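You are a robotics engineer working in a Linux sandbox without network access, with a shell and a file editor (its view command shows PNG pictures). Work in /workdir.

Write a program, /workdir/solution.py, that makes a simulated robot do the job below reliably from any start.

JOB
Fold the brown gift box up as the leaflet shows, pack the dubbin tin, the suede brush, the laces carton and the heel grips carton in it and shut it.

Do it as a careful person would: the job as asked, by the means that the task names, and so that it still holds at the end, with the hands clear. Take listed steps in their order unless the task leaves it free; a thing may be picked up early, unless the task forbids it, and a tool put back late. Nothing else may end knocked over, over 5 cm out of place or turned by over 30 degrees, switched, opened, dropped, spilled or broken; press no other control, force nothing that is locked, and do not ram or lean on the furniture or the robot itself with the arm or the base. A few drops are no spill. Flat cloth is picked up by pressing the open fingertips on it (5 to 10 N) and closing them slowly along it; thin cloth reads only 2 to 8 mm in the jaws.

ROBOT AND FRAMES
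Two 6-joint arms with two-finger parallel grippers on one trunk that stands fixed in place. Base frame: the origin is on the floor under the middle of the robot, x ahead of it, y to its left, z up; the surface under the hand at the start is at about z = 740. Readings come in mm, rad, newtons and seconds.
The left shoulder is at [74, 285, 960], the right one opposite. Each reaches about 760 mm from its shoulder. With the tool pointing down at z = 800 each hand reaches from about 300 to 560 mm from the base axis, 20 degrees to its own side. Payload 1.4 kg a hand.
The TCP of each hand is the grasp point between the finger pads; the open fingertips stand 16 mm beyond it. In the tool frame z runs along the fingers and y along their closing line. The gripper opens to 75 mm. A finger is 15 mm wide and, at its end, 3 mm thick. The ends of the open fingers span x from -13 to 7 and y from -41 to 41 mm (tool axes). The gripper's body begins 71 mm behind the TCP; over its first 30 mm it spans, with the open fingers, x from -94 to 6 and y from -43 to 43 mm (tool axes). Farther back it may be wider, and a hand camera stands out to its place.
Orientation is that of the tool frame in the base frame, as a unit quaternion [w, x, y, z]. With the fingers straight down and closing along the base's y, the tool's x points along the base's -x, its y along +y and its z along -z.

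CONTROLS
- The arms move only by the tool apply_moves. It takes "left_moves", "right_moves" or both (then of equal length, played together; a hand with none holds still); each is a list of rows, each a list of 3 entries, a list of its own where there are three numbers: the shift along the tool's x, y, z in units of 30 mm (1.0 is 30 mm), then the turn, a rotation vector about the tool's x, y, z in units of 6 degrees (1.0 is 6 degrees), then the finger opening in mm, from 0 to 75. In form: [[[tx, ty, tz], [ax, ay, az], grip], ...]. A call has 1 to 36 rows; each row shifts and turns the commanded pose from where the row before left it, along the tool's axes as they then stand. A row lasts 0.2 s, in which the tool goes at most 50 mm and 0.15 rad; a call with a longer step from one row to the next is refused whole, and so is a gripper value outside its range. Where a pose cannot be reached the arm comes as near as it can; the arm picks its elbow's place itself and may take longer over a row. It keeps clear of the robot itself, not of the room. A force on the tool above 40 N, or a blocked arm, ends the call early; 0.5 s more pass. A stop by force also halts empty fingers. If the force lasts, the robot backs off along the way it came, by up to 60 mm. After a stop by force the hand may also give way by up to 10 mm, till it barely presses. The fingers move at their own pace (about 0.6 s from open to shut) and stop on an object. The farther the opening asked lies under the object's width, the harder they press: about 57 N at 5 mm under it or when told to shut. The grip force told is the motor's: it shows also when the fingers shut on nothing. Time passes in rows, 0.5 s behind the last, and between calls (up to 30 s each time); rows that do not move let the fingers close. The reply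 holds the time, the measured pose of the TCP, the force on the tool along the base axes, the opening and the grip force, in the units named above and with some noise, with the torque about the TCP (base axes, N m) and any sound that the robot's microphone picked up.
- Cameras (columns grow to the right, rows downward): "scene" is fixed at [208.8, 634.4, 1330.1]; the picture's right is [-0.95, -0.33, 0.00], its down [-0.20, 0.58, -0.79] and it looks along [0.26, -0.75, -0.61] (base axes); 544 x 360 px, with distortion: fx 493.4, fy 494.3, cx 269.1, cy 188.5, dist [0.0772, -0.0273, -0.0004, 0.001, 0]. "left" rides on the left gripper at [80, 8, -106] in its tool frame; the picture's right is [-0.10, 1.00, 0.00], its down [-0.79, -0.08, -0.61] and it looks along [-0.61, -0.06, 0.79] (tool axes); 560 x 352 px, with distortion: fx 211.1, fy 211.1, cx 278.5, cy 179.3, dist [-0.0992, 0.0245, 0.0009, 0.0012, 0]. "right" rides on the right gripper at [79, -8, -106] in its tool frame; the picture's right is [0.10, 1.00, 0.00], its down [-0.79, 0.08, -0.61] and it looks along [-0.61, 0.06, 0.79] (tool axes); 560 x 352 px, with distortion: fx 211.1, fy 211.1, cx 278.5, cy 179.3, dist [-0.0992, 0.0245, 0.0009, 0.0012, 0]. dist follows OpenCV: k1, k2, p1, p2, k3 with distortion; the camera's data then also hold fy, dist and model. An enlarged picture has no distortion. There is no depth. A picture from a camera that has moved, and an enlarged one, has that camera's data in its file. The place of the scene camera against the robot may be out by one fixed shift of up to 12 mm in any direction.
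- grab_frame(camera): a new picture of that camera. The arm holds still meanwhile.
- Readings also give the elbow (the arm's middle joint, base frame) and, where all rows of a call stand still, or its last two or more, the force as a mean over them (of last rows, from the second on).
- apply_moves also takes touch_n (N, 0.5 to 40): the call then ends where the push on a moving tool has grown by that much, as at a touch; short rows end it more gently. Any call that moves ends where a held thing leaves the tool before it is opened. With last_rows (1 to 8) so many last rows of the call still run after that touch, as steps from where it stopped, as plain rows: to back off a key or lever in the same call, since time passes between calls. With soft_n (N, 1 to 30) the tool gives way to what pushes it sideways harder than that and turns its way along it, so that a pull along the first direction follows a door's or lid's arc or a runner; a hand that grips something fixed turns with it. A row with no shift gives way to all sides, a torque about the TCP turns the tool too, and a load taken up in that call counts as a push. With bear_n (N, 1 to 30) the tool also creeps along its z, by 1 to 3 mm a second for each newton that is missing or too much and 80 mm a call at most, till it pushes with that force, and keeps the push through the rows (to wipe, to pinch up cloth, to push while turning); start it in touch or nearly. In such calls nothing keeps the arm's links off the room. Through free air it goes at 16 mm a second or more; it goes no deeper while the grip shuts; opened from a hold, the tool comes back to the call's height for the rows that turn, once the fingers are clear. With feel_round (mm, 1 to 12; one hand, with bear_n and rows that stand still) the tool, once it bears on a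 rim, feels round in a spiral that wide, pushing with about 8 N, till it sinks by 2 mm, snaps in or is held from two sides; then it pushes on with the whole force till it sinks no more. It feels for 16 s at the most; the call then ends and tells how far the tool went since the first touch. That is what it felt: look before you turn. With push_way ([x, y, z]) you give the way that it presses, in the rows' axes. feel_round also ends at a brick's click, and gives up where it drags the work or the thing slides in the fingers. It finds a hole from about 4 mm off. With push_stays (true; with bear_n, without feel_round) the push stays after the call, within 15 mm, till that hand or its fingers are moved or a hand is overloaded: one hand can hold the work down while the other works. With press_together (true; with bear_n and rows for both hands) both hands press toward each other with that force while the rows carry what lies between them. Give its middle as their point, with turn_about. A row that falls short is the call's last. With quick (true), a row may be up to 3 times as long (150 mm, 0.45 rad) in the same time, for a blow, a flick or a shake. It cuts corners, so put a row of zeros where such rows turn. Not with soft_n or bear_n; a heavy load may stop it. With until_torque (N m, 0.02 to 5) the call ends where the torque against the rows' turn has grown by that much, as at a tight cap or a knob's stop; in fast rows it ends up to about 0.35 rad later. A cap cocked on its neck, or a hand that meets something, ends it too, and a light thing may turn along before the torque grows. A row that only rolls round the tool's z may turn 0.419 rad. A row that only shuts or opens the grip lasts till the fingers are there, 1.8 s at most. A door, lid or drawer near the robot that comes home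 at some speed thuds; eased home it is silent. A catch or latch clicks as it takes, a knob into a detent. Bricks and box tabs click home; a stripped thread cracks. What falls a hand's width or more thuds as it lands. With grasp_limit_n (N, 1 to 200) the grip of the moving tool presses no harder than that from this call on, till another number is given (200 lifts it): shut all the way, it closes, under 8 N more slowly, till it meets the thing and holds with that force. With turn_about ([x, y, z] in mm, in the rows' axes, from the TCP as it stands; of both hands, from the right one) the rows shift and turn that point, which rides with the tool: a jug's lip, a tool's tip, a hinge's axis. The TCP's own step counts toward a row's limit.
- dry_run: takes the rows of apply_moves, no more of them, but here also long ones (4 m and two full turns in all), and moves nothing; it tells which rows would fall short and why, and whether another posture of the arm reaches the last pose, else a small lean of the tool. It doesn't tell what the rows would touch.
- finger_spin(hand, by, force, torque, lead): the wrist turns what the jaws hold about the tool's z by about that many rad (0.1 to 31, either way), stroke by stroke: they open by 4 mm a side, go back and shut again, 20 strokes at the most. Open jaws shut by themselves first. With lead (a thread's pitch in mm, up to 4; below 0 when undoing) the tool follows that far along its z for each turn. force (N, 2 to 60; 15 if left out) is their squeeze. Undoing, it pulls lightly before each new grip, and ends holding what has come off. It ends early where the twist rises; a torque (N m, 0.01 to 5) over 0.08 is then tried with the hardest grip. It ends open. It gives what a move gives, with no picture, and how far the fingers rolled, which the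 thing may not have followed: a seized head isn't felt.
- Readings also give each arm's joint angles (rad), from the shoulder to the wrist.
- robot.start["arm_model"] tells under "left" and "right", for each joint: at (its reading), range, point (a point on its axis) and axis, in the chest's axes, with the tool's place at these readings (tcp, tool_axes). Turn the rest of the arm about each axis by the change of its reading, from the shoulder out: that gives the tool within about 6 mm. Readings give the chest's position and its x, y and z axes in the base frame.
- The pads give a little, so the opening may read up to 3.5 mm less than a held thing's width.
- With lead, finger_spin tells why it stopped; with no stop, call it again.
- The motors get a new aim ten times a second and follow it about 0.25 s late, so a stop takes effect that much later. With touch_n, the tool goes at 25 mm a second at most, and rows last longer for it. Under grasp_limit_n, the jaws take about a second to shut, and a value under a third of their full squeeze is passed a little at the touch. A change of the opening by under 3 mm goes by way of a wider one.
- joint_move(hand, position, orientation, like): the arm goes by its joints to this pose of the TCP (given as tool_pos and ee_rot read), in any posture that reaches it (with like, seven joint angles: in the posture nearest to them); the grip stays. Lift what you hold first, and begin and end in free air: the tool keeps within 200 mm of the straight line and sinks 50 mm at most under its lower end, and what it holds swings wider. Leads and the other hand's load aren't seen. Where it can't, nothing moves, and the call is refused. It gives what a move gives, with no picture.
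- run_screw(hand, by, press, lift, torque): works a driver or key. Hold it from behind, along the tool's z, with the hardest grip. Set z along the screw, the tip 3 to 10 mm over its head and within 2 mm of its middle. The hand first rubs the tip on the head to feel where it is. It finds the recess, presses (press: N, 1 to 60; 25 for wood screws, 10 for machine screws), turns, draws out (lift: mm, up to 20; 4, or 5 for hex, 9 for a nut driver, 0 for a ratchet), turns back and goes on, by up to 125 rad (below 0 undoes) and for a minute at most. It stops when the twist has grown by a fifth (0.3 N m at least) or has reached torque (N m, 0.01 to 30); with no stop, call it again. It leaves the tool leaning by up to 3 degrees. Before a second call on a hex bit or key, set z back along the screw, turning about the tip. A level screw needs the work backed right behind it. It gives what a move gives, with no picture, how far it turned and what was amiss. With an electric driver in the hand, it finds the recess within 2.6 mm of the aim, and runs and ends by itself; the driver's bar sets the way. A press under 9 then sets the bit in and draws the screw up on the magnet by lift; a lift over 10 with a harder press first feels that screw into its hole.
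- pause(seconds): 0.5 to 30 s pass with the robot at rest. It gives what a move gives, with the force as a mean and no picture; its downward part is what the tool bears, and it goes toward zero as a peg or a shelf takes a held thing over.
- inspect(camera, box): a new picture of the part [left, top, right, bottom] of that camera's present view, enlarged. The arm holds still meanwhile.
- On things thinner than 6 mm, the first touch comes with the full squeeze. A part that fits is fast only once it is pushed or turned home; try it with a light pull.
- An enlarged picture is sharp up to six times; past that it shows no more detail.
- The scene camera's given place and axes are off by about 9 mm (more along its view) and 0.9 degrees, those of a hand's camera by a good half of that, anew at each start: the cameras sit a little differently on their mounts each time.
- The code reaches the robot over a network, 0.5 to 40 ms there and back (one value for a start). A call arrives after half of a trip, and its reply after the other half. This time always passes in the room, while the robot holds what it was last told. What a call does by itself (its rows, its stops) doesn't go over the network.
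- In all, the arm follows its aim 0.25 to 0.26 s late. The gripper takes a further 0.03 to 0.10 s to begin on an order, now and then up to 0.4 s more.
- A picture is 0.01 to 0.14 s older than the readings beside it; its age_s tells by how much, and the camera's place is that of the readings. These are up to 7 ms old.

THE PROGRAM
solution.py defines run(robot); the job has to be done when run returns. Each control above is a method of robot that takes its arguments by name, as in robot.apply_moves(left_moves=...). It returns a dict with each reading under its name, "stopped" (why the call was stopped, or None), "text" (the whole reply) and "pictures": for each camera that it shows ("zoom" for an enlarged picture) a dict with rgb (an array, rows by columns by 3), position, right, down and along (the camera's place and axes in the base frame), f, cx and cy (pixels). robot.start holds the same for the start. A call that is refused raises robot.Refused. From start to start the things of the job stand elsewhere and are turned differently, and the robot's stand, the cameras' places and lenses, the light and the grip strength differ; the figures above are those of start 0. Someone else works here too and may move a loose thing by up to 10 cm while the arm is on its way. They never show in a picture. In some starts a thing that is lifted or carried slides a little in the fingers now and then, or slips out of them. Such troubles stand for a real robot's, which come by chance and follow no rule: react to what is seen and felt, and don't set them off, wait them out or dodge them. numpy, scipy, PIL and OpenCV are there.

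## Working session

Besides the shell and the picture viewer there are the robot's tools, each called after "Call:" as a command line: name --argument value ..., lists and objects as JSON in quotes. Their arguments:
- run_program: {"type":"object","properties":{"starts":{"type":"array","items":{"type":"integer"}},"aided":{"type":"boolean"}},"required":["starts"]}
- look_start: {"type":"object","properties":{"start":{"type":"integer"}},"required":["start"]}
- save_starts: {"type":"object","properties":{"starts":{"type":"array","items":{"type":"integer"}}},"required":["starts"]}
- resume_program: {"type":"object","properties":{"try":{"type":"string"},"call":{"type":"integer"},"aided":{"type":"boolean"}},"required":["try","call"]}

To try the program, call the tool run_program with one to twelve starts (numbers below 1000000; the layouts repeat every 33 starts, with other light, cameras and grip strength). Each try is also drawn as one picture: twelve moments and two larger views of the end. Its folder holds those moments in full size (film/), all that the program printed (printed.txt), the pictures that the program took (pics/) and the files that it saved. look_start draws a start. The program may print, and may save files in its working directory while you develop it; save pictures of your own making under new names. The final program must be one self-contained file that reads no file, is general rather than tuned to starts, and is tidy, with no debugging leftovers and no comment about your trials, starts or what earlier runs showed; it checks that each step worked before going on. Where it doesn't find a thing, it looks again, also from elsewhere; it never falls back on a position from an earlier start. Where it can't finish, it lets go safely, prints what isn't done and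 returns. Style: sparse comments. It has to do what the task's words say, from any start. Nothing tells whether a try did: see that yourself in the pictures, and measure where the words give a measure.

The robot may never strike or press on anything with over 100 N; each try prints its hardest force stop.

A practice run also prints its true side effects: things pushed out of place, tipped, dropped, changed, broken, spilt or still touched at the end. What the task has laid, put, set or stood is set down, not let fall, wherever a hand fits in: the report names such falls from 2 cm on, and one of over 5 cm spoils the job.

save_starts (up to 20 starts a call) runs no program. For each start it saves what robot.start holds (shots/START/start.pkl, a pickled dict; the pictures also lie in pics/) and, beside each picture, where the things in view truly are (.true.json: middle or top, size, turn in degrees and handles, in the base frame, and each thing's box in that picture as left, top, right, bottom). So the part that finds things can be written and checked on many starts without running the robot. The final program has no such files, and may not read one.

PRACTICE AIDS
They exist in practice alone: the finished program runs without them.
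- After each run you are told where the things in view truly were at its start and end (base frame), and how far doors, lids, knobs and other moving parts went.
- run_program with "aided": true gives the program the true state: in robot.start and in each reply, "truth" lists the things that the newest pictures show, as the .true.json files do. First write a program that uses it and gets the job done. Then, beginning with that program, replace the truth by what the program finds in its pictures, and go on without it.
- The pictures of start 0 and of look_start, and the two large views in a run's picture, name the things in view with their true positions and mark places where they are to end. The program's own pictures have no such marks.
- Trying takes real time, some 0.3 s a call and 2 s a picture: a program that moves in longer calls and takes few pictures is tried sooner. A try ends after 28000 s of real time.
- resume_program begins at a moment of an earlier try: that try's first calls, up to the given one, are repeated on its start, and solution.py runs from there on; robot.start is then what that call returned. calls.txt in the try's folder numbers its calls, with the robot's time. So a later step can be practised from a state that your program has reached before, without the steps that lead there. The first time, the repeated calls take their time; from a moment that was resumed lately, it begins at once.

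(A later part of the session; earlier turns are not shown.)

View /workdir/tmp/m.png

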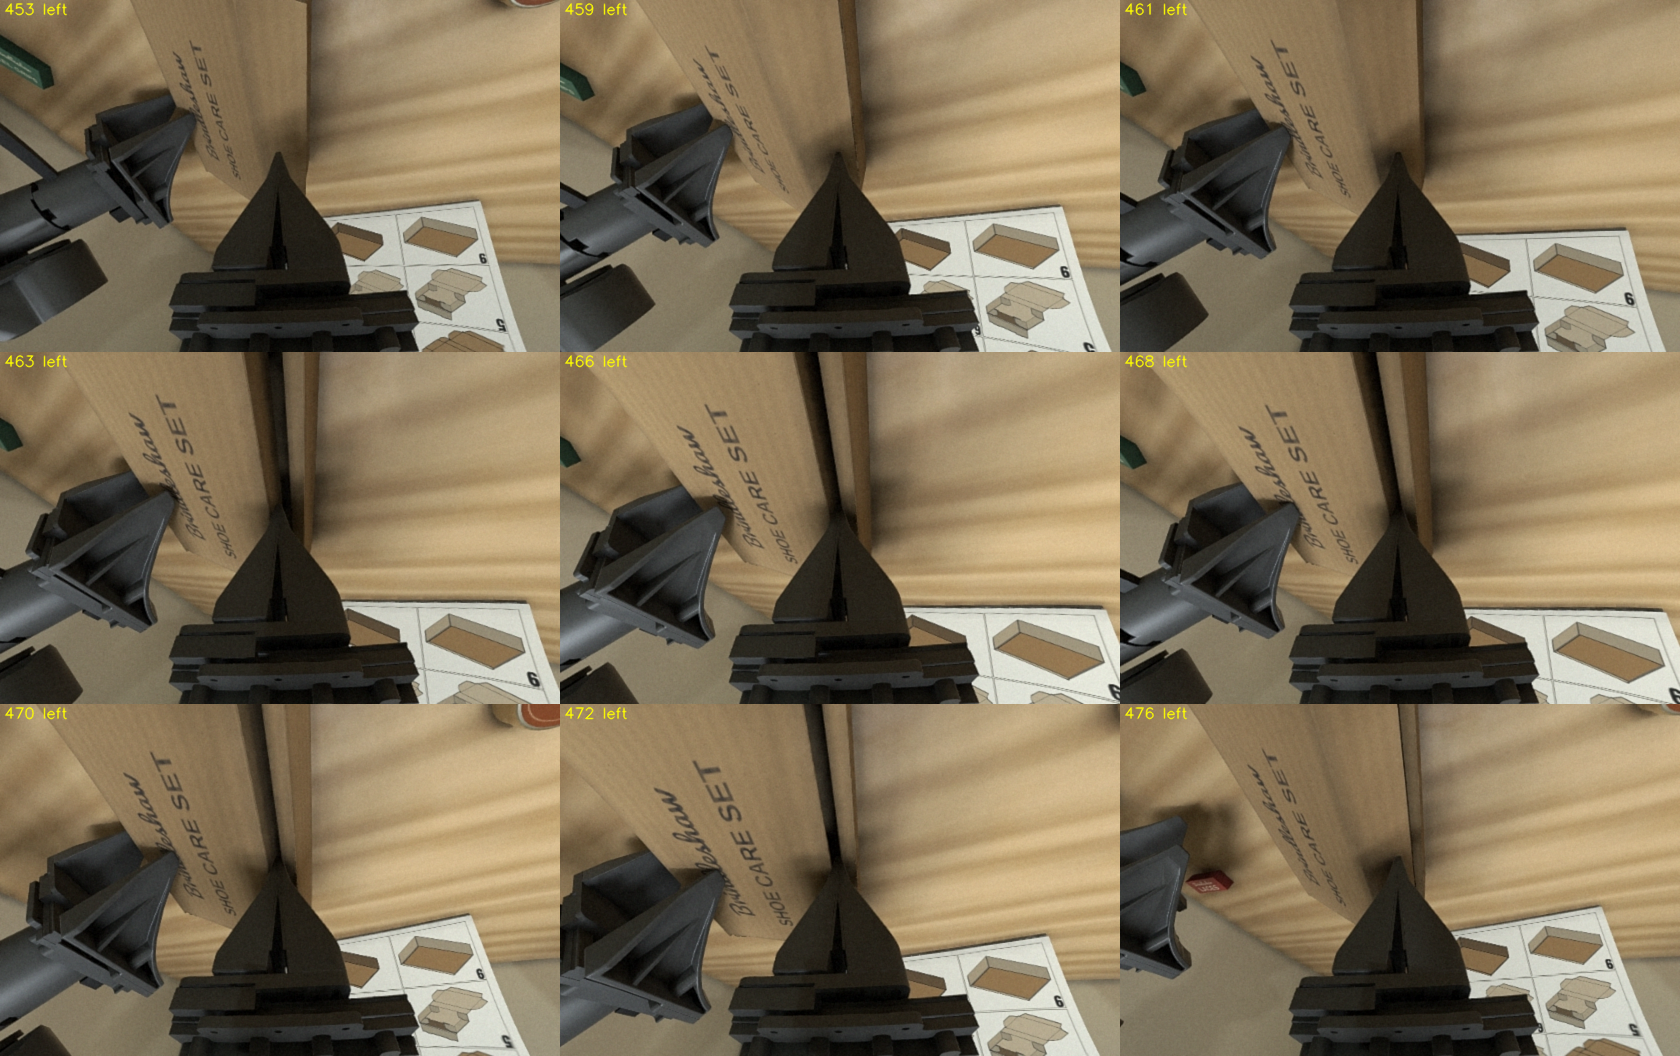

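```bash
cd /workdir && wc -l src/*.py tmp/e.py tmp/head.py && cat src/model.py src/motion.py
```

```text
  263 src/fit.py
  345 src/job.py
  115 src/kin.py
   94 src/model.py
  166 src/motion.py
  386 src/moves.py
  105 src/plan.py
   98 src/world.py
   71 tmp/e.py
   76 tmp/head.py
 1719 total


# ---------------------------------------------------------------- the box

# Box frame: origin under the middle of the base, x toward the lid, y to the left, z up.
TABLE, CARD = 740.0, 3.0


def mirrored(half):
    return half + [(u, -v) for u, v in half[::-1]]


# name: parent, a point of the crease, its axis, outline on the flat blank
PANELS = {
    "base": (None, (0, 0), (0, 0), mirrored([(67.5, 101.5), (-67.5, 101.5)])),
    "front": ("base", (-67.5, 0), (0, 1), mirrored([(-67.5, 101.5), (-110.5, 101.5)])),
    "rim": ("front", (-110.5, 0), (0, 1), mirrored([(-110.5, 97.8), (-117.4, 97.5)])),
    "inner": ("rim", (-117.4, 0), (0, 1), mirrored([(-117.4, 97.5), (-156.4, 94.5), (-156.4, 72.5), (-159.4, 70.5),
                                                    (-159.4, 39.5), (-156.4, 37.2)])),
    "back": ("base", (67.5, 0), (0, -1), mirrored([(110.5, 100.2), (67.5, 100.2)])),
    "lid": ("back", (110.5, 0), (0, -1), mirrored([(235.5, 97), (110.5, 97)])),
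    "flap": ("lid", (235.5, 0), (0, -1), mirrored([(269.5, 80.1), (235.5, 90.8)])),
}
for _s in (1, -1):
    for _name, _parent, _point, _axis, _outline in (
            ("side", "base", (0, 101.5), (_s, 0), [(64.2, 101.5), (64.2, 142.6), (-64.2, 142.6), (-64.2, 101.5)]),
            ("front ear", ("side", _s), (-64.2, 123), (0, 1),
             [(-64.2, 103.5), (-64.2, 141.1), (-99.5, 141.1), (-118.7, 130.7), (-118.7, 103.5)]),
            ("back ear", ("side", _s), (64.2, 123), (0, -1),
             [(64.2, 103.5), (113.7, 103.5), (113.7, 130.6), (94.2, 141.1), (64.2, 141.1)]),
            ("wing", "lid", (173, 97), (_s, 0),
             [(228, 97), (214, 130.8), (154, 130.8), (140, 124), (130, 117.3), (122.6, 110.5), (118, 103.7),
              (116.3, 97)])):
        PANELS[_name, _s] = (_parent, (_point[0], _point[1] * _s), _axis, [(u, v * _s) for u, v in _outline][::_s])
SLOTS = [[(-57.7, 37.2 * s), (-57.7, 73.5 * s), (-62.5, 73.5 * s), (-62.5, 37.2 * s)] for s in (1, -1)]


def panel_pose(name, angles):
    """Takes points of the flat blank to where the folds (degrees) put that panel, in the box frame."""
    parent, point, axis, _ = PANELS[name]
    if parent is None:
        return np.eye(4)
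    return panel_pose(parent, angles) @ about((*point, CARD / 2), (*axis, 0), angles.get(name, 0.0))


# ---------------------------------------------------------------- pictures

class View:
    def __init__(self, pic):
        self.rgb = pic["rgb"]
        u, _, vt = np.linalg.svd(np.array([pic["right"], pic["down"], pic["along"]], float).T)
        self.T = pose(u @ vt, pic["position"])
        self.f = vec(pic["f"], pic.get("fy", pic["f"]))
        self.c = vec(pic["cx"], pic["cy"])
        self.dist = np.array(pic.get("dist", np.zeros(5)), float)
        self.size = vec(self.rgb.shape[1], self.rgb.shape[0])
        self.mask = self._tones = None

    def tones(self):
        """Log brightness, two log colour ratios, and the mask."""
        if self._tones is None:
            r, g, b = np.log(self.rgb.astype(np.float32) + 6).transpose(2, 0, 1)
            mask = np.zeros_like(r) if self.mask is None else self.mask.astype(np.float32)
            self._tones = np.dstack([0.4 * r + 0.45 * g + 0.15 * b, r - g, g - b, mask])
        return self._tones

    def pixels(self, P, T=None):
        T = self.T if T is None else T
        d = (np.asarray(P, float) - T[:3, 3]) @ T[:3, :3]
        z = np.maximum(d[..., 2], 1e-3)
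        x, y = d[..., 0] / z, d[..., 1] / z
        k1, k2, p1, p2, _ = self.dist
        r2 = np.minimum(x * x + y * y, 4.0)
        k = 1 + k1 * r2 + k2 * r2 * r2
        return np.stack([x * k + 2 * p1 * x * y + p2 * (r2 + 2 * x * x),
                         y * k + p1 * (r2 + 2 * y * y) + 2 * p2 * x * y], -1) * self.f + self.c

    def rays(self, px):
        d = (np.asarray(px, float) - self.c) / self.f
        x, y = d[..., 0], d[..., 1]
        k1, k2, p1, p2, _ = self.dist
        for _ in range(12 if k1 else 0):
            r2 = x * x + y * y
            k = 1 + k1 * r2 + k2 * r2 * r2
            x, y = ((d[..., 0] - 2 * p1 * x * y - p2 * (r2 + 2 * x * x)) / k,
                    (d[..., 1] - p1 * (r2 + 2 * y * y) - 2 * p2 * x * y) / k)
        return np.stack([x, y, np.ones_like(x)], -1) @ self.T[:3, :3].T

    def on_level(self, px, z):
        d = self.rays(px)
        return self.T[:3, 3] + d * ((z - self.T[2, 3]) / d[..., 2])[..., None]

    def inside(self, px, margin=0):
        return ((px > margin) & (px < self.size - 1 - margin)).all(-1)


# ---------------------------------------------------------------- motion

STIFF = vec(80, 80, 80, 10, 10, 10)                 # N m / rad
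STICK = np.radians([0.3, 1.15, 1.0, 1.5, 1.4, 1.7])  # lag of each joint behind its aim, from friction
TIP = 16.0


class Trouble(Exception):
    pass


def jacobian(hand, q, point):
    s = SIDE[hand]
    axes = (-s * EZ, EY, EY, EY, s * EX, s * EZ)
    return np.array([np.cross(F[:3, :3] @ a, point - F[:3, 3]) for F, a in zip(arm_frames(hand, q), axes)]).T


def strain(hand, q, step):
    """How far the joints' aims have to lead for the step's force."""
    return jacobian(hand, q, move_pts(step.T, step.at)).T @ step.force / 1000 / STIFF if step.force.any() else 0 * q


class Step:
    """One row: the tool's true pose, the opening, and the force that the tool is to exert at a point of it."""

    def __init__(self, T, grip, force=(0, 0, 0), at=(0, 0, TIP)):
        self.T, self.grip, self.force, self.at = T, float(grip), np.array(force, float), np.array(at, float)

    def moved(self, T):
        return Step(T @ self.T, self.grip, T[:3, :3] @ self.force, self.at)

    def slack(self, lift=0.0):
        return Step(pose(p=lift * EZ) @ self.T, self.grip, at=self.at)

    def toward(self, other, t):
        return Step(blend(self.T, other.T, t), self.grip + t * (other.grip - self.grip),
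                    self.force + t * (other.force - self.force), self.at + t * (other.at - self.at))


class Arm:
    def __init__(self, hand, reading):
        self.hand = hand
        self.offset = np.zeros(6)  # true joint angles less the read ones
        self.mount = None
        self.update(reading)
        self.resync()
        self.travel = np.zeros(6)

    def resync(self):
        self.aim = self.read.copy()
        self.q_goal = self.q.copy()
        self.goal = Step(self.true(), min(self.width, 75))
        self.way, self.trim = np.zeros(6), np.zeros(6)

    def update(self, r):
        h = self.hand
        w, x, y, z = r[h + "_ee_rot"]
        self.q = np.array(r[h + "_joint angles"])[[0, 1, 3, 4, 5, 6]]
        self.read = pose(Rotation.from_quat([x, y, z, w]).as_matrix(), r[h + "_tool_pos"])
        self.q += joints_for(h, self.read)[0] - self.q if abs(joints_for(h, self.read)[0] - self.q).max() < 0.02 else 0
        self.width = r[h + "_gripper_width"]
        self.force = np.array(r[h + "_ft_force"])

    def true(self):
        return arm_frames(self.hand, self.q + self.offset)[-1]

    def set_offset(self, offset):
        self.offset = offset
        self.goal = Step(arm_frames(self.hand, self.q_goal + offset)[-1], self.goal.grip, self.goal.force, self.goal.at)

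    def room(self, T):
        """How far the joints stay from their limits at a true pose of the tool."""
        q, room = joints_for(self.hand, T)
        q = q - self.offset
        return min(room + 0.05, (q - LOW).min(), (HIGH - q).min())

    def aim_for(self, step):
        """The pose to command so that friction and the wanted force leave the tool at the step's pose."""
        q = joints_for(self.hand, step.T)[0] - self.offset
        self.way = np.clip(self.way + (q - self.q_goal) / math.radians(0.12), -1, 1)
        self.travel += abs(q - self.q_goal)
        self.trim *= np.exp(-abs(q - self.q_goal) / math.radians(8))
        self.q_goal, self.goal = q, step
        q = q + STICK * self.way + self.trim + strain(self.hand, q + self.offset, step)
        return arm_frames(self.hand, np.clip(q, LOW + 0.01, HIGH - 0.01))[-1]


class Rig:
    def __init__(self, robot):
        self.robot = robot
        self.arm = {h: Arm(h, robot.start) for h in HANDS}
        self.last = robot.start
        self.slips = 0

    def note(self, reading):
        self.last = reading
        for arm in self.arm.values():
            arm.update(reading)

    def play(self, left=None, right=None, **options):
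        paths = {h: p for h, p in (("left", left), ("right", right)) if p}
        count = max(len(p) for p in paths.values())
        for h, path in paths.items():
            if min(self.arm[h].room(s.T) for s in path) < -0.005:
                raise Trouble(f"the {h} hand cannot reach")
        rows, origin = {h: [] for h in paths}, []
        for k in range(count):
            steps = {h: p[min(k, len(p) - 1)] for h, p in paths.items()}
            aims = {h: self.arm[h].aim_for(s) for h, s in steps.items()}
            parts = max(math.ceil(max(d / 48, a / 8.3, 0.01)) for d, a in (gap(self.arm[h].aim, aims[h]) for h in paths))
            origin += [k] * parts
            for h in paths:
                arm = self.arm[h]
                first = arm.aim
                for i in range(parts):
                    T = blend(first, aims[h], (i + 1) / parts)
                    D = inv(arm.aim) @ T
                    rows[h].append([(D[:3, 3] / 30).tolist(), (np.degrees(logr(D[:3, :3])) / 6).tolist(), steps[h].grip])
                    arm.aim = T
        for k in range(0, len(origin), 36):
            self.note(self.robot.apply_moves(**{h + "_moves": r[k:k + 36] for h, r in rows.items()}, **options))
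            why = self.last["stopped"]
            if why:
                for h in paths:
                    self.arm[h].resync()
                if "left the tool" not in why:
                    raise Trouble(why)
                self.slips += 1
                done = origin[min(k + int(re.search(r"row (\d+)", self.last["text"]).group(1)), len(origin)) - 1]
                return self.play(**{h: p[min(done, len(p) - 1):] for h, p in paths.items()}, **options)
        return self.last

    def line(self, hand, *steps, speed=30.0, turn=6.0):
        """Rows from the arm's present goal through the steps."""
        out, a = [], self.arm[hand].goal
        for b in steps:
            d, ang = gap(a.T, b.T)
            n = math.ceil(max(d / speed, ang / turn, np.linalg.norm(b.force - a.force) / 4, 1))
            out += [a.toward(b, (i + 1) / n) for i in range(n)]
            a = b
        return out

    def go(self, hand, *steps, **pace):
        return self.play(**{hand: self.line(hand, *steps, **pace)})

    def grip(self, hand, width, limit):
        arm = self.arm[hand]
        arm.goal = Step(arm.goal.T, width, arm.goal.force, arm.goal.at)
        self.note(self.robot.apply_moves(**{hand + "_moves": [[[0, 0, 0], [0, 0, 0], float(width)]]}, grasp_limit_n=limit))
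        if self.last["stopped"]:
            arm.resync()

    def settle(self, hand, within=0.8, tries=3):
        """In free air: takes out what the joints have fallen short of the goal."""
        arm = self.arm[hand]
        for _ in range(tries):
            if np.linalg.norm(move_pts(arm.true(), arm.goal.at) - move_pts(arm.goal.T, arm.goal.at)) < within:
                return
            miss = arm.q_goal - arm.q
            far = abs(miss) > np.radians([0.05, 0.05, 0.05, 0.12, 0.12, 0.3])
            turned = far & (miss * arm.way < 0)
            arm.trim = np.where(turned, -(arm.trim + miss), np.where(far, arm.trim + miss, arm.trim))
            arm.way = np.where(far, np.sign(miss), arm.way)
            self.play(**{hand: [arm.goal]})
```

```bash
cd /workdir && cat src/moves.py
```

```text
# ---------------------------------------------------------------- the moves of the folds, in the box frame

FRONT = ["front", "rim", "inner"]


def crease_frame(name, angles=None):
    """x along the crease, y the way its panel lies when flat, z the way it rises."""
    parent, point, axis, _ = PANELS[name]
    a = vec(*axis, 0)
    return panel_pose(parent, angles or {}) @ pose(np.c_[a, np.cross(EZ, a), EZ], (*point, CARD / 2))


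def polar(r, deg, aside=0.0):
    """A place r along a panel folded by deg, and that far off its outer face."""
    a = math.radians(deg)
    return vec(r * math.cos(a) + aside * math.sin(a), r * math.sin(a) - aside * math.cos(a))


def tool_at(R, point, at):
    return pose(R, np.asarray(point, float) - R @ at)


def holds(points, force, tilts=(15, 35)):
    """Ways to press the card down with the shut fingertips."""
    out = []
    for point, azimuth, tilt, roll in product(points, range(0, 360, 45), tilts, range(0, 360, 90)):
        R = rot(EZ, azimuth) @ rot(EY, -tilt) @ rot(EZ, roll) @ DOWN
        at = vec(1, 0, TIP) - (5, 2.5, 0) * np.sign(R[2].round(3))
        out.append(Step(tool_at(R, (*point, CARD), at), 0, force, at))
    return out


class Across:
    """A hand set to a crease, closing across it. Places and forces are (y, z) in the crease's frame."""

    def __init__(self, name, flip, lean, along):
        self.frame, self.flip, self.lean = crease_frame(name) @ pose(p=along * EX), flip, lean
        self.touching = {"front": FRONT, "rim": FRONT}.get(name, [name, *(n for n in FOLDS if PANELS[n][0] == name)])
        self.cost = 0.1 * abs(lean) + 0.02 * abs(along)

    def step(self, place, tilt, grip, finger, force=(0, 0)):
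        """finger is how far outward of the jaws' middle the fingertips' line meets the place."""
        at = vec(1 + np.clip(self.lean, -5, 5), self.flip * finger, TIP)
        R = rot(EX, tilt) @ rot(EZ, 90 - 90 * self.flip) @ DOWN @ rot(EY, -self.lean)
        return Step(tool_at(R, (0, *place), at), grip, (0, *force), at).moved(self.frame)


class Pry(Across):
    """Pinching a flat panel between its cut edge and a fingertip behind its crease, and tipping it up."""

    def __init__(self, name, length, *way):
        super().__init__(name, *way)
        self.length, self.wide, self.tilt = length, length + 24, 34 if name == "rim" else 21

    def astride(self, slant, z, press=0.0, grip=None):
        return self.step((self.wide / 2 - 17, z), slant, grip or self.wide, 0, (0, -press))

    def tipped(self, tilt, span, grip, press=22.0):
        return self.step((self.length - span, CARD / 2), tilt, grip, -span / 2, (0, -press))

    def sample(self):
        return [self.astride(-4, 30), self.astride(-8, 0, 11), self.tipped(self.tilt, self.wide - 10, self.wide)]


class Curl(Across):
    """Creasing a raised panel right over: one fingertip stands on the card, the jaws draw the other across."""

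    FOOT = 42

    def __init__(self, name, length, *way):
        super().__init__(name, *way)

    def stand(self, grip, tilt, press, up=0.0):
        return self.step((-self.FOOT, CARD / 2 + up), tilt, grip, -grip / 2, (0, -press))

    def close(self):
        return [self.stand(grip, tilt, 27) for grip, tilt in (
            (70, 2), (64, 3), (58, 5), (52, 7), (47, 10), (43, 13), (39, 16), (35, 18), (31, 19), (27, 19), (23, 19))]

    def sample(self):
        return [self.stand(75, 1, 0, 50), *self.close()[::5]]


class Lever(Across):
    """One fingertip stands on the card behind a crease; the other pad carries the panel's edge round as the hand tilts."""

    def __init__(self, name, length, tilt, *way):
        super().__init__(name, *way)
        self.length, self.tilt, self.foot = length, tilt, 42.0
        self.squeeze = 12 if name == "flap" else 10
        self.cost += 0.7 * (26 - tilt)

    def edge(self, deg):
        """The panel's edge as seen from the standing fingertip."""
        return polar(self.length, deg, CARD / 2) + (self.foot, -CARD / 2)

    def set_for(self, deg):
        self.foot = min(42, 67 - polar(self.length, deg, CARD / 2)[0])
        return self

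    def opening(self, tilt, deg):
        if deg - tilt < 90:
            return self.edge(deg) @ polar(1, tilt)
        return (CARD / 2 + polar(1, deg - 90) @ (self.foot, -CARD / 2)) / math.sin(math.radians(deg - tilt))

    def carried(self, deg, first, tilt):
        """The angle that the panel gets to from deg when the hand tilts from first to tilt."""
        height = self.edge(deg) @ polar(1, first + 90)
        return next((d for d in range(int(deg), int(tilt) + 80) if self.edge(d) @ polar(1, tilt + 90) >= height), 180)

    def stand(self, tilt, span, grip=None, press=0.0, up=0.0):
        return self.step((-self.foot, CARD / 2 + up), tilt, grip or span, -span / 2, (0, -press))

    def sample(self):
        self.set_for(0)
        first = [self.stand(-4, 75, up=40), self.stand(-6, 75, press=11), self.stand(self.tilt, 58, press=26)]
        self.set_for(90)
        return first + [self.stand(1, 75, up=55), self.stand(self.tilt, 60, press=26), self.stand(self.tilt, 22, press=26)]


class Flat(Across):
    """Raising a panel that lies on the table, with the pad of the outer finger."""

    def __init__(self, name, length, moment, *way):
        super().__init__(name, *way)
        self.length, self.moment = length, moment

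    def pad(self, place, force=(0, 0)):
        return self.step(place, -12, 32, 16, force)

    def above(self, z):
        return self.pad((self.length + 7, z))

    def sweep(self):
        n, low, f = self.length, -CARD / 2, self.moment / self.length
        return [self.pad((n + 7, low), (0, -2)), self.pad((n - 2, low), (-1.6 * f, 0)),
                self.pad((0.85 * n, 0.4 * n), (-1.5 * f, 0)), self.pad((0.55 * n, 0.65 * n), (-f, 0))]

    def further(self, k):
        n, f = self.length, self.moment / self.length
        return self.pad((max(0.4 - 0.15 * k, -0.15) * n, 0.68 * n), (-(0.9 + 0.1 * k) * f, 0))

    def back(self):
        return [self.pad((y * self.length, z * self.length)) for y, z in ((0.2, 0.8), (0.55, 0.9), (0.6, 1.6))]

    def sample(self):
        return [self.above(30), *self.sweep()[1::2], self.further(5)]


class Front(Flat):
    """Raising the front wall and creasing its top over, then rolling the inner wall down between the jaws."""

    def __init__(self, *way):
        super().__init__("front", 88.9, 330, *way)

    @staticmethod
    def on_inner(deg, r=28):
        """A place on the inner wall when that has turned by deg from upright."""
        return polar(6.9, 90 + np.clip(deg - 12, 0, 105)) + (0, 43) + polar(r, 90 + deg, CARD / 2)

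    def sweep(self):
        n, low = self.length, -CARD / 2
        return [self.pad((n + 7, low), (0, -2)), self.pad((n - 2, low), (-8, 0)),
                *[self.pad(polar(r, deg), (-f, 0)) for r, deg, f in ((86, 12, 7.5), (82, 28, 6), (79, 45, 5), (77, 62, 4.3), (77, 78, 4.2))],
                *[self.pad(self.on_inner(deg), polar(f, way)) for deg, f, way in (
                    (0, 6, 180), (20, 8.5, 195), (45, 9, 225), (70, 9.5, 255), (95, 10, 270), (115, 10, 272))]]

    def back(self):
        return [self.pad(p) for p in ((-28, 50), (-12, 66), (10, 76), (36, 80), (60, 90))]

    def lead(self, place, force=(0, 0), tilt=-20, grip=48):
        return self.step(place, tilt, grip, -grip / 2, force)

    def again(self):
        return [self.lead((42, 90)), self.lead((42, 55)), self.lead((16, 55), (-1, 0)), self.lead((-2, 53), (-4, -2)),
                self.lead((-14, 48), (-5.5, -4)), self.lead((-22, 42), (-6, -6), grip=42), self.lead((-27, 36), (-7, -8), grip=32)]

    def tuck(self):
        """The outer finger keeps the front wall up while the jaws draw the inner wall down to it."""
        return [self.lead(place, force, tilt, grip) for place, force, tilt, grip in (
            ((-26, 30), (-6, -9), -16, 28), ((-25, 24), (-5, -14), -10, 27), ((-25, 14), (-4, -22), -4, 27), ((-25, 5), (-3, -24), 0, 27))]

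    def sample(self):
        return [self.above(30), *self.sweep()[1::3], *self.again()[::2], self.tuck()[-1]]


class Back(Across):
    """Raising the back wall and the lid, with a fingertip low on the flap's outer face."""

    def __init__(self, *way):
        super().__init__("back", *way)
        self.touching, self.rest = ["back", "lid", "flap"], 0.0

    def at(self, r, deg, inward=0.0, onward=0.0):
        return self.step(polar(r, deg, -4), min(0.2 * deg - 42, -25), 60, 30, polar(-inward, deg, -onward))

    def above(self, z):
        return self.step(polar(199, self.rest, -4) + (0, z), -42, 60, 30)

    def sweep(self):
        return [self.at(190, self.rest - 0.5), self.at(172, self.rest - 0.3, 5),
                *[self.at(172, deg, 5, 2.2) for deg in np.arange(103, self.rest, -4)[::-1]]]

    def back(self):
        return [self.at(170, 95, 2, 1), *[self.at(r, deg) for r, deg in ((170, 85), (172, 72), (176, 60), (190, 48), (205, 50))]]

    def sample(self):
        return [self.above(30), *self.sweep()[1::6], self.sweep()[-1], self.back()[-1]]


def on_lid(deg, s, aside=CARD / 2, back=90):
    """A place on the lid when that is open by deg, in the frame of the back wall's crease."""
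    return polar(43, back) + polar(s, 180 - deg, aside)


class Shut(Across):
    """Creasing the lid by its flap; then pushing it over with one fingertip while the other backs the back wall."""

    def __init__(self, *way):
        super().__init__("back", *way)
        self.touching = FOLDS

    def hook(self, back, lid, force=(0, 0), off=0.0):
        turn = back + lid
        place = on_lid(180 - turn, 125, 0, back) + polar(12, turn + 56, CARD / 2 + 2.5) + (off / 2, off)
        return self.step(place, np.interp(turn, (50, 160), (-42, -16)), 0, 0, force)

    def crease(self, rest):
        steps = [self.hook(rest + d, 0) for d in (-12, -4, 4)]
        for back in np.linspace(rest + 8, 90, 8):
            lid = 14 * (back - rest) / (90 - rest)
            steps.append(self.hook(back, lid, polar(-min(0.3 * (back - rest), 4.5), back + lid, -lid / 6)))
        return steps + [self.hook(90, lid, (-2, np.interp(lid, (14, 45), (-4.5, -2.4)))) for lid in range(20, 73, 4)]

    def release(self):
        return [self.hook(*turn) for turn in ((90, 66), (84, 58), (75, 50), (65, 44), (52, 36))] + [self.hook(45, 30, off=30)]

    def lead(self, place, force=(0, 0), grip=74):
        return self.step(place, -42, grip, -grip / 2 - 1.5, force)

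    def above(self, z):
        return self.lead((60 + z, 84 + z))

    def sweep(self):
        return [self.lead((30, 84)), *[self.lead(on_lid(deg, 47, CARD / 2 + 1, back), force) for deg, back, force in (
            (75, 63, (-1.5, 0)), (60, 73, (-3, -1)), (48, 82, (-4.5, -2.5)), (38, 88, (-5.5, -4)), (31, 90, (-5.5, -5.5)), (25, 90, (-5, -6)))]]

    def claw(self, deg, force, rear=0.0):
        """The rear fingertip is on the back wall; rear is its share of the force."""
        place = on_lid(deg, 47, CARD / 2 + 1)
        grip = (CARD / 2 - place[0]) / math.cos(math.radians(42)) - 2
        return self.step(place + polar(grip * rear, -42), -42, grip, grip * (rear - 0.5) - 1.5, force)

    def sample(self):
        return [*self.crease(47)[::5], self.above(20), *self.sweep()[::3], self.claw(24, (-13, -9), 1), self.claw(8, (-3, -12))]


class Tuck(Across):
    """Stopping the box at its front foot, then bending the flap in and pressing the lid home."""

    def __init__(self, *way):
        super().__init__("back", *way)
        self.touching = FOLDS

    def stop(self, up=0.0, press=0.0):
        return self.step((-139.5 - up / 2, up - CARD / 2), 32, 0, -1, (0, -press))

    def flap(self, deg, bent, off=0.0, force=0.0):
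        place = on_lid(deg, 125, 0) + polar(22, 180 - deg + bent, CARD / 2 + off)
        return self.step(place, 14, 0, 3, polar(-force, 180 - deg) + (0, -0.12 * force))

    def bend(self):
        return [self.flap(31, 56), self.flap(23, 56, 0, 1), self.flap(21, 60, 0, 3), self.flap(21, 70, 0, 6), self.flap(20, 83, 0, 9.5),
                self.flap(19, 96, 0, 12.5), self.flap(18, 107, 0, 14)]

    def lower(self):
        return [self.flap(deg, 90 + deg, 0, 14) for deg in (14, 11.5, 10)]

    def top(self, up, press=0.0):
        return self.step(on_lid(0, 108) + (0, up), 8, 0, 0, (0, -press))

    def sample(self):
        return [self.stop(40), self.stop(0, 16), *self.bend()[::5], self.lower()[-1], self.top(0, 16)]


class Handle(Across):
    """Pinching an upright side."""

    def __init__(self, side, *way):
        super().__init__(("side", side), *way)
        self.touching = [("side", side)]

    def at(self, z, grip):
        return self.step((0, z), 0, grip, 0)


class Ear:
    """Pinching an ear of an upright side and turning it round with the wrist, from one angle to another."""

    def __init__(self, name, flip, lean, first, last):
        self.frame, self.flip, self.lean = crease_frame(name, {("side", name[1]): 87}), flip, lean
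        self.radius = (54.5 if name[0] == "front ear" else 49.5) - 17 + 2 * flip
        self.first, self.last, self.touching = first, last, [name, ("side", name[1])]
        self.cost = 0.1 * abs(lean) + 0.04 * first + 0.15 * (140 - last)

    def at(self, deg, grip, up=0.0):
        out, along = (self.frame[:3, 1:3] @ polar(1, a) for a in (deg, max(deg, self.first)))
        R = rot(EZ, heading(along * self.flip) + 180) @ DOWN @ rot(EY, -self.lean)
        radius = self.radius - 0.12 * max(self.first - deg, 0)
        return Step(tool_at(R, self.frame[:3, 3] + radius * out + up * EZ, vec(1, 0, TIP)), grip)

    def above(self, z):
        return self.at(-4, 36 + 0.6 * self.first, z)

    def close(self):
        return [self.at(-4 + (self.first + 4) * t, 6 + (30 + 0.6 * self.first) * (1 - t)) for t in (0.2, 0.4, 0.6, 0.8, 1)]

    def sweep(self):
        return [self.at(deg, 0) for deg in np.arange(self.last, self.first, -7)[::-1]]

    def sample(self):
        return [self.above(40), *[self.at(deg, 3) for deg in np.linspace(self.first, self.last, 5)]]


def box_path(start, end, step=10.0):
    """Places of the box on its way, turning about the blank's middle, at most step degrees or 3 steps in mm apart."""
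    turn = (end[2] - start[2] + 200) % 360 - 200
    a, b = (vec(*p[:2]) + polar(55, p[2]) for p in (start, end))
    n = math.ceil(max(abs(turn), np.linalg.norm(b - a) / 3, 1) / step)
    return [vec(*(a + t * (b - a) - polar(55, start[2] + t * turn)), wrap(start[2] + t * turn)) for t in np.linspace(0, 1, n + 1)]


def across(kind, alongs, *args):
    return [kind(*args, flip, lean, along) for flip in (1, -1) for lean in (0, 10, 20, 30, -10) for along in alongs]


def pry_moves(name, move=Pry):
    kind, s = name if isinstance(name, tuple) else (name, 0)
    if kind == "front":
        return across(Pry, (0, -18, 18), "rim", 45.9)
    return across(move, *{"side": ((0, -35, 35), name, 41.1), "wing": ((11 * s, -5 * s, 27 * s), name, 33.8),
                         "flap": ((0, -45, 45), name, 34)}[kind])


def lever_moves(name):
    kind, s = name if isinstance(name, tuple) else (name, 0)
    length, alongs = {"side": (41.1, (0, -35, 35)), "wing": (33.8, (11 * s, -5 * s, 27 * s)), "flap": (34, (0, -45, 45))}[kind]
    return [way for tilt in (26, 21) for way in across(Lever, alongs, name, length, tilt)]


def fold_moves(name):
    """The ways to make a fold, and the ways for the other hand to hold the card meanwhile."""
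    kind, s = name if isinstance(name, tuple) else (name, 0)
    if kind == "back":
        return across(Back, (0, -40, 40)), holds(product((-12, 3), (-40, 0, 40)), (3, 0, -20), (22, 32))
    if kind == "front":
        return across(Front, (0, -18, 18)), holds(product((15, 45), (-50, 0, 50)), (-4, 0, -24))
    ways = [Ear(name, *way) for way in product((1, -1), (-15, 0, 15, 30), (0, 25, 45), (140, 120))]
    far = (-130, -90) if kind == "back ear" else (110, 200)
    return ways, holds([*product((-35, 35), (-50 * s, 0)), *product(far, (-60, 0, 60))], (0, 0, -12))


def choose_one(arms, box, ways, room):
    """The best of the ways for one hand with the box at that pose: (merit, hand, way), or None."""
    tried = [(Trial(arms[hand], [s.moved(box) for s in way.sample()], room, way.touching).merit, hand, way)
             for hand in HANDS for way in ways]
    return max(((m - way.cost, hand, way) for m, hand, way in tried if m > 0), key=lambda t: t[0], default=None)


def choose(arms, box, ways, held, room, later=None):
    """The best pair of a way and a hold with the box at that pose: (merit, hand, way, hold), or None."""
    best = None
    for hand in HANDS:
        tried = [(Trial(arms[hand], [s.moved(box) for s in way.keys], room, way.touching), way) for way in ways]
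        tried = sorted((t for t in tried if t[0].merit > 0), key=lambda t: t[1].cost - t[0].merit)[:6]
        holders = [(Trial(arms[OTHER[hand]], [s.moved(box)], later or room, []), s) for s in held if tried]
        for trial, way in tried:
            for other, hold in holders:
                if other.merit > 0 and (best is None or min(trial.merit, other.merit) - way.cost > best[0]):
                    room_between = trial.beside(other)
                    value = min(trial.merit, other.merit, room_between / 2) - way.cost
                    if room_between > 0 and (best is None or value > best[0]):
                        best = value, hand, way, hold
    return best
```

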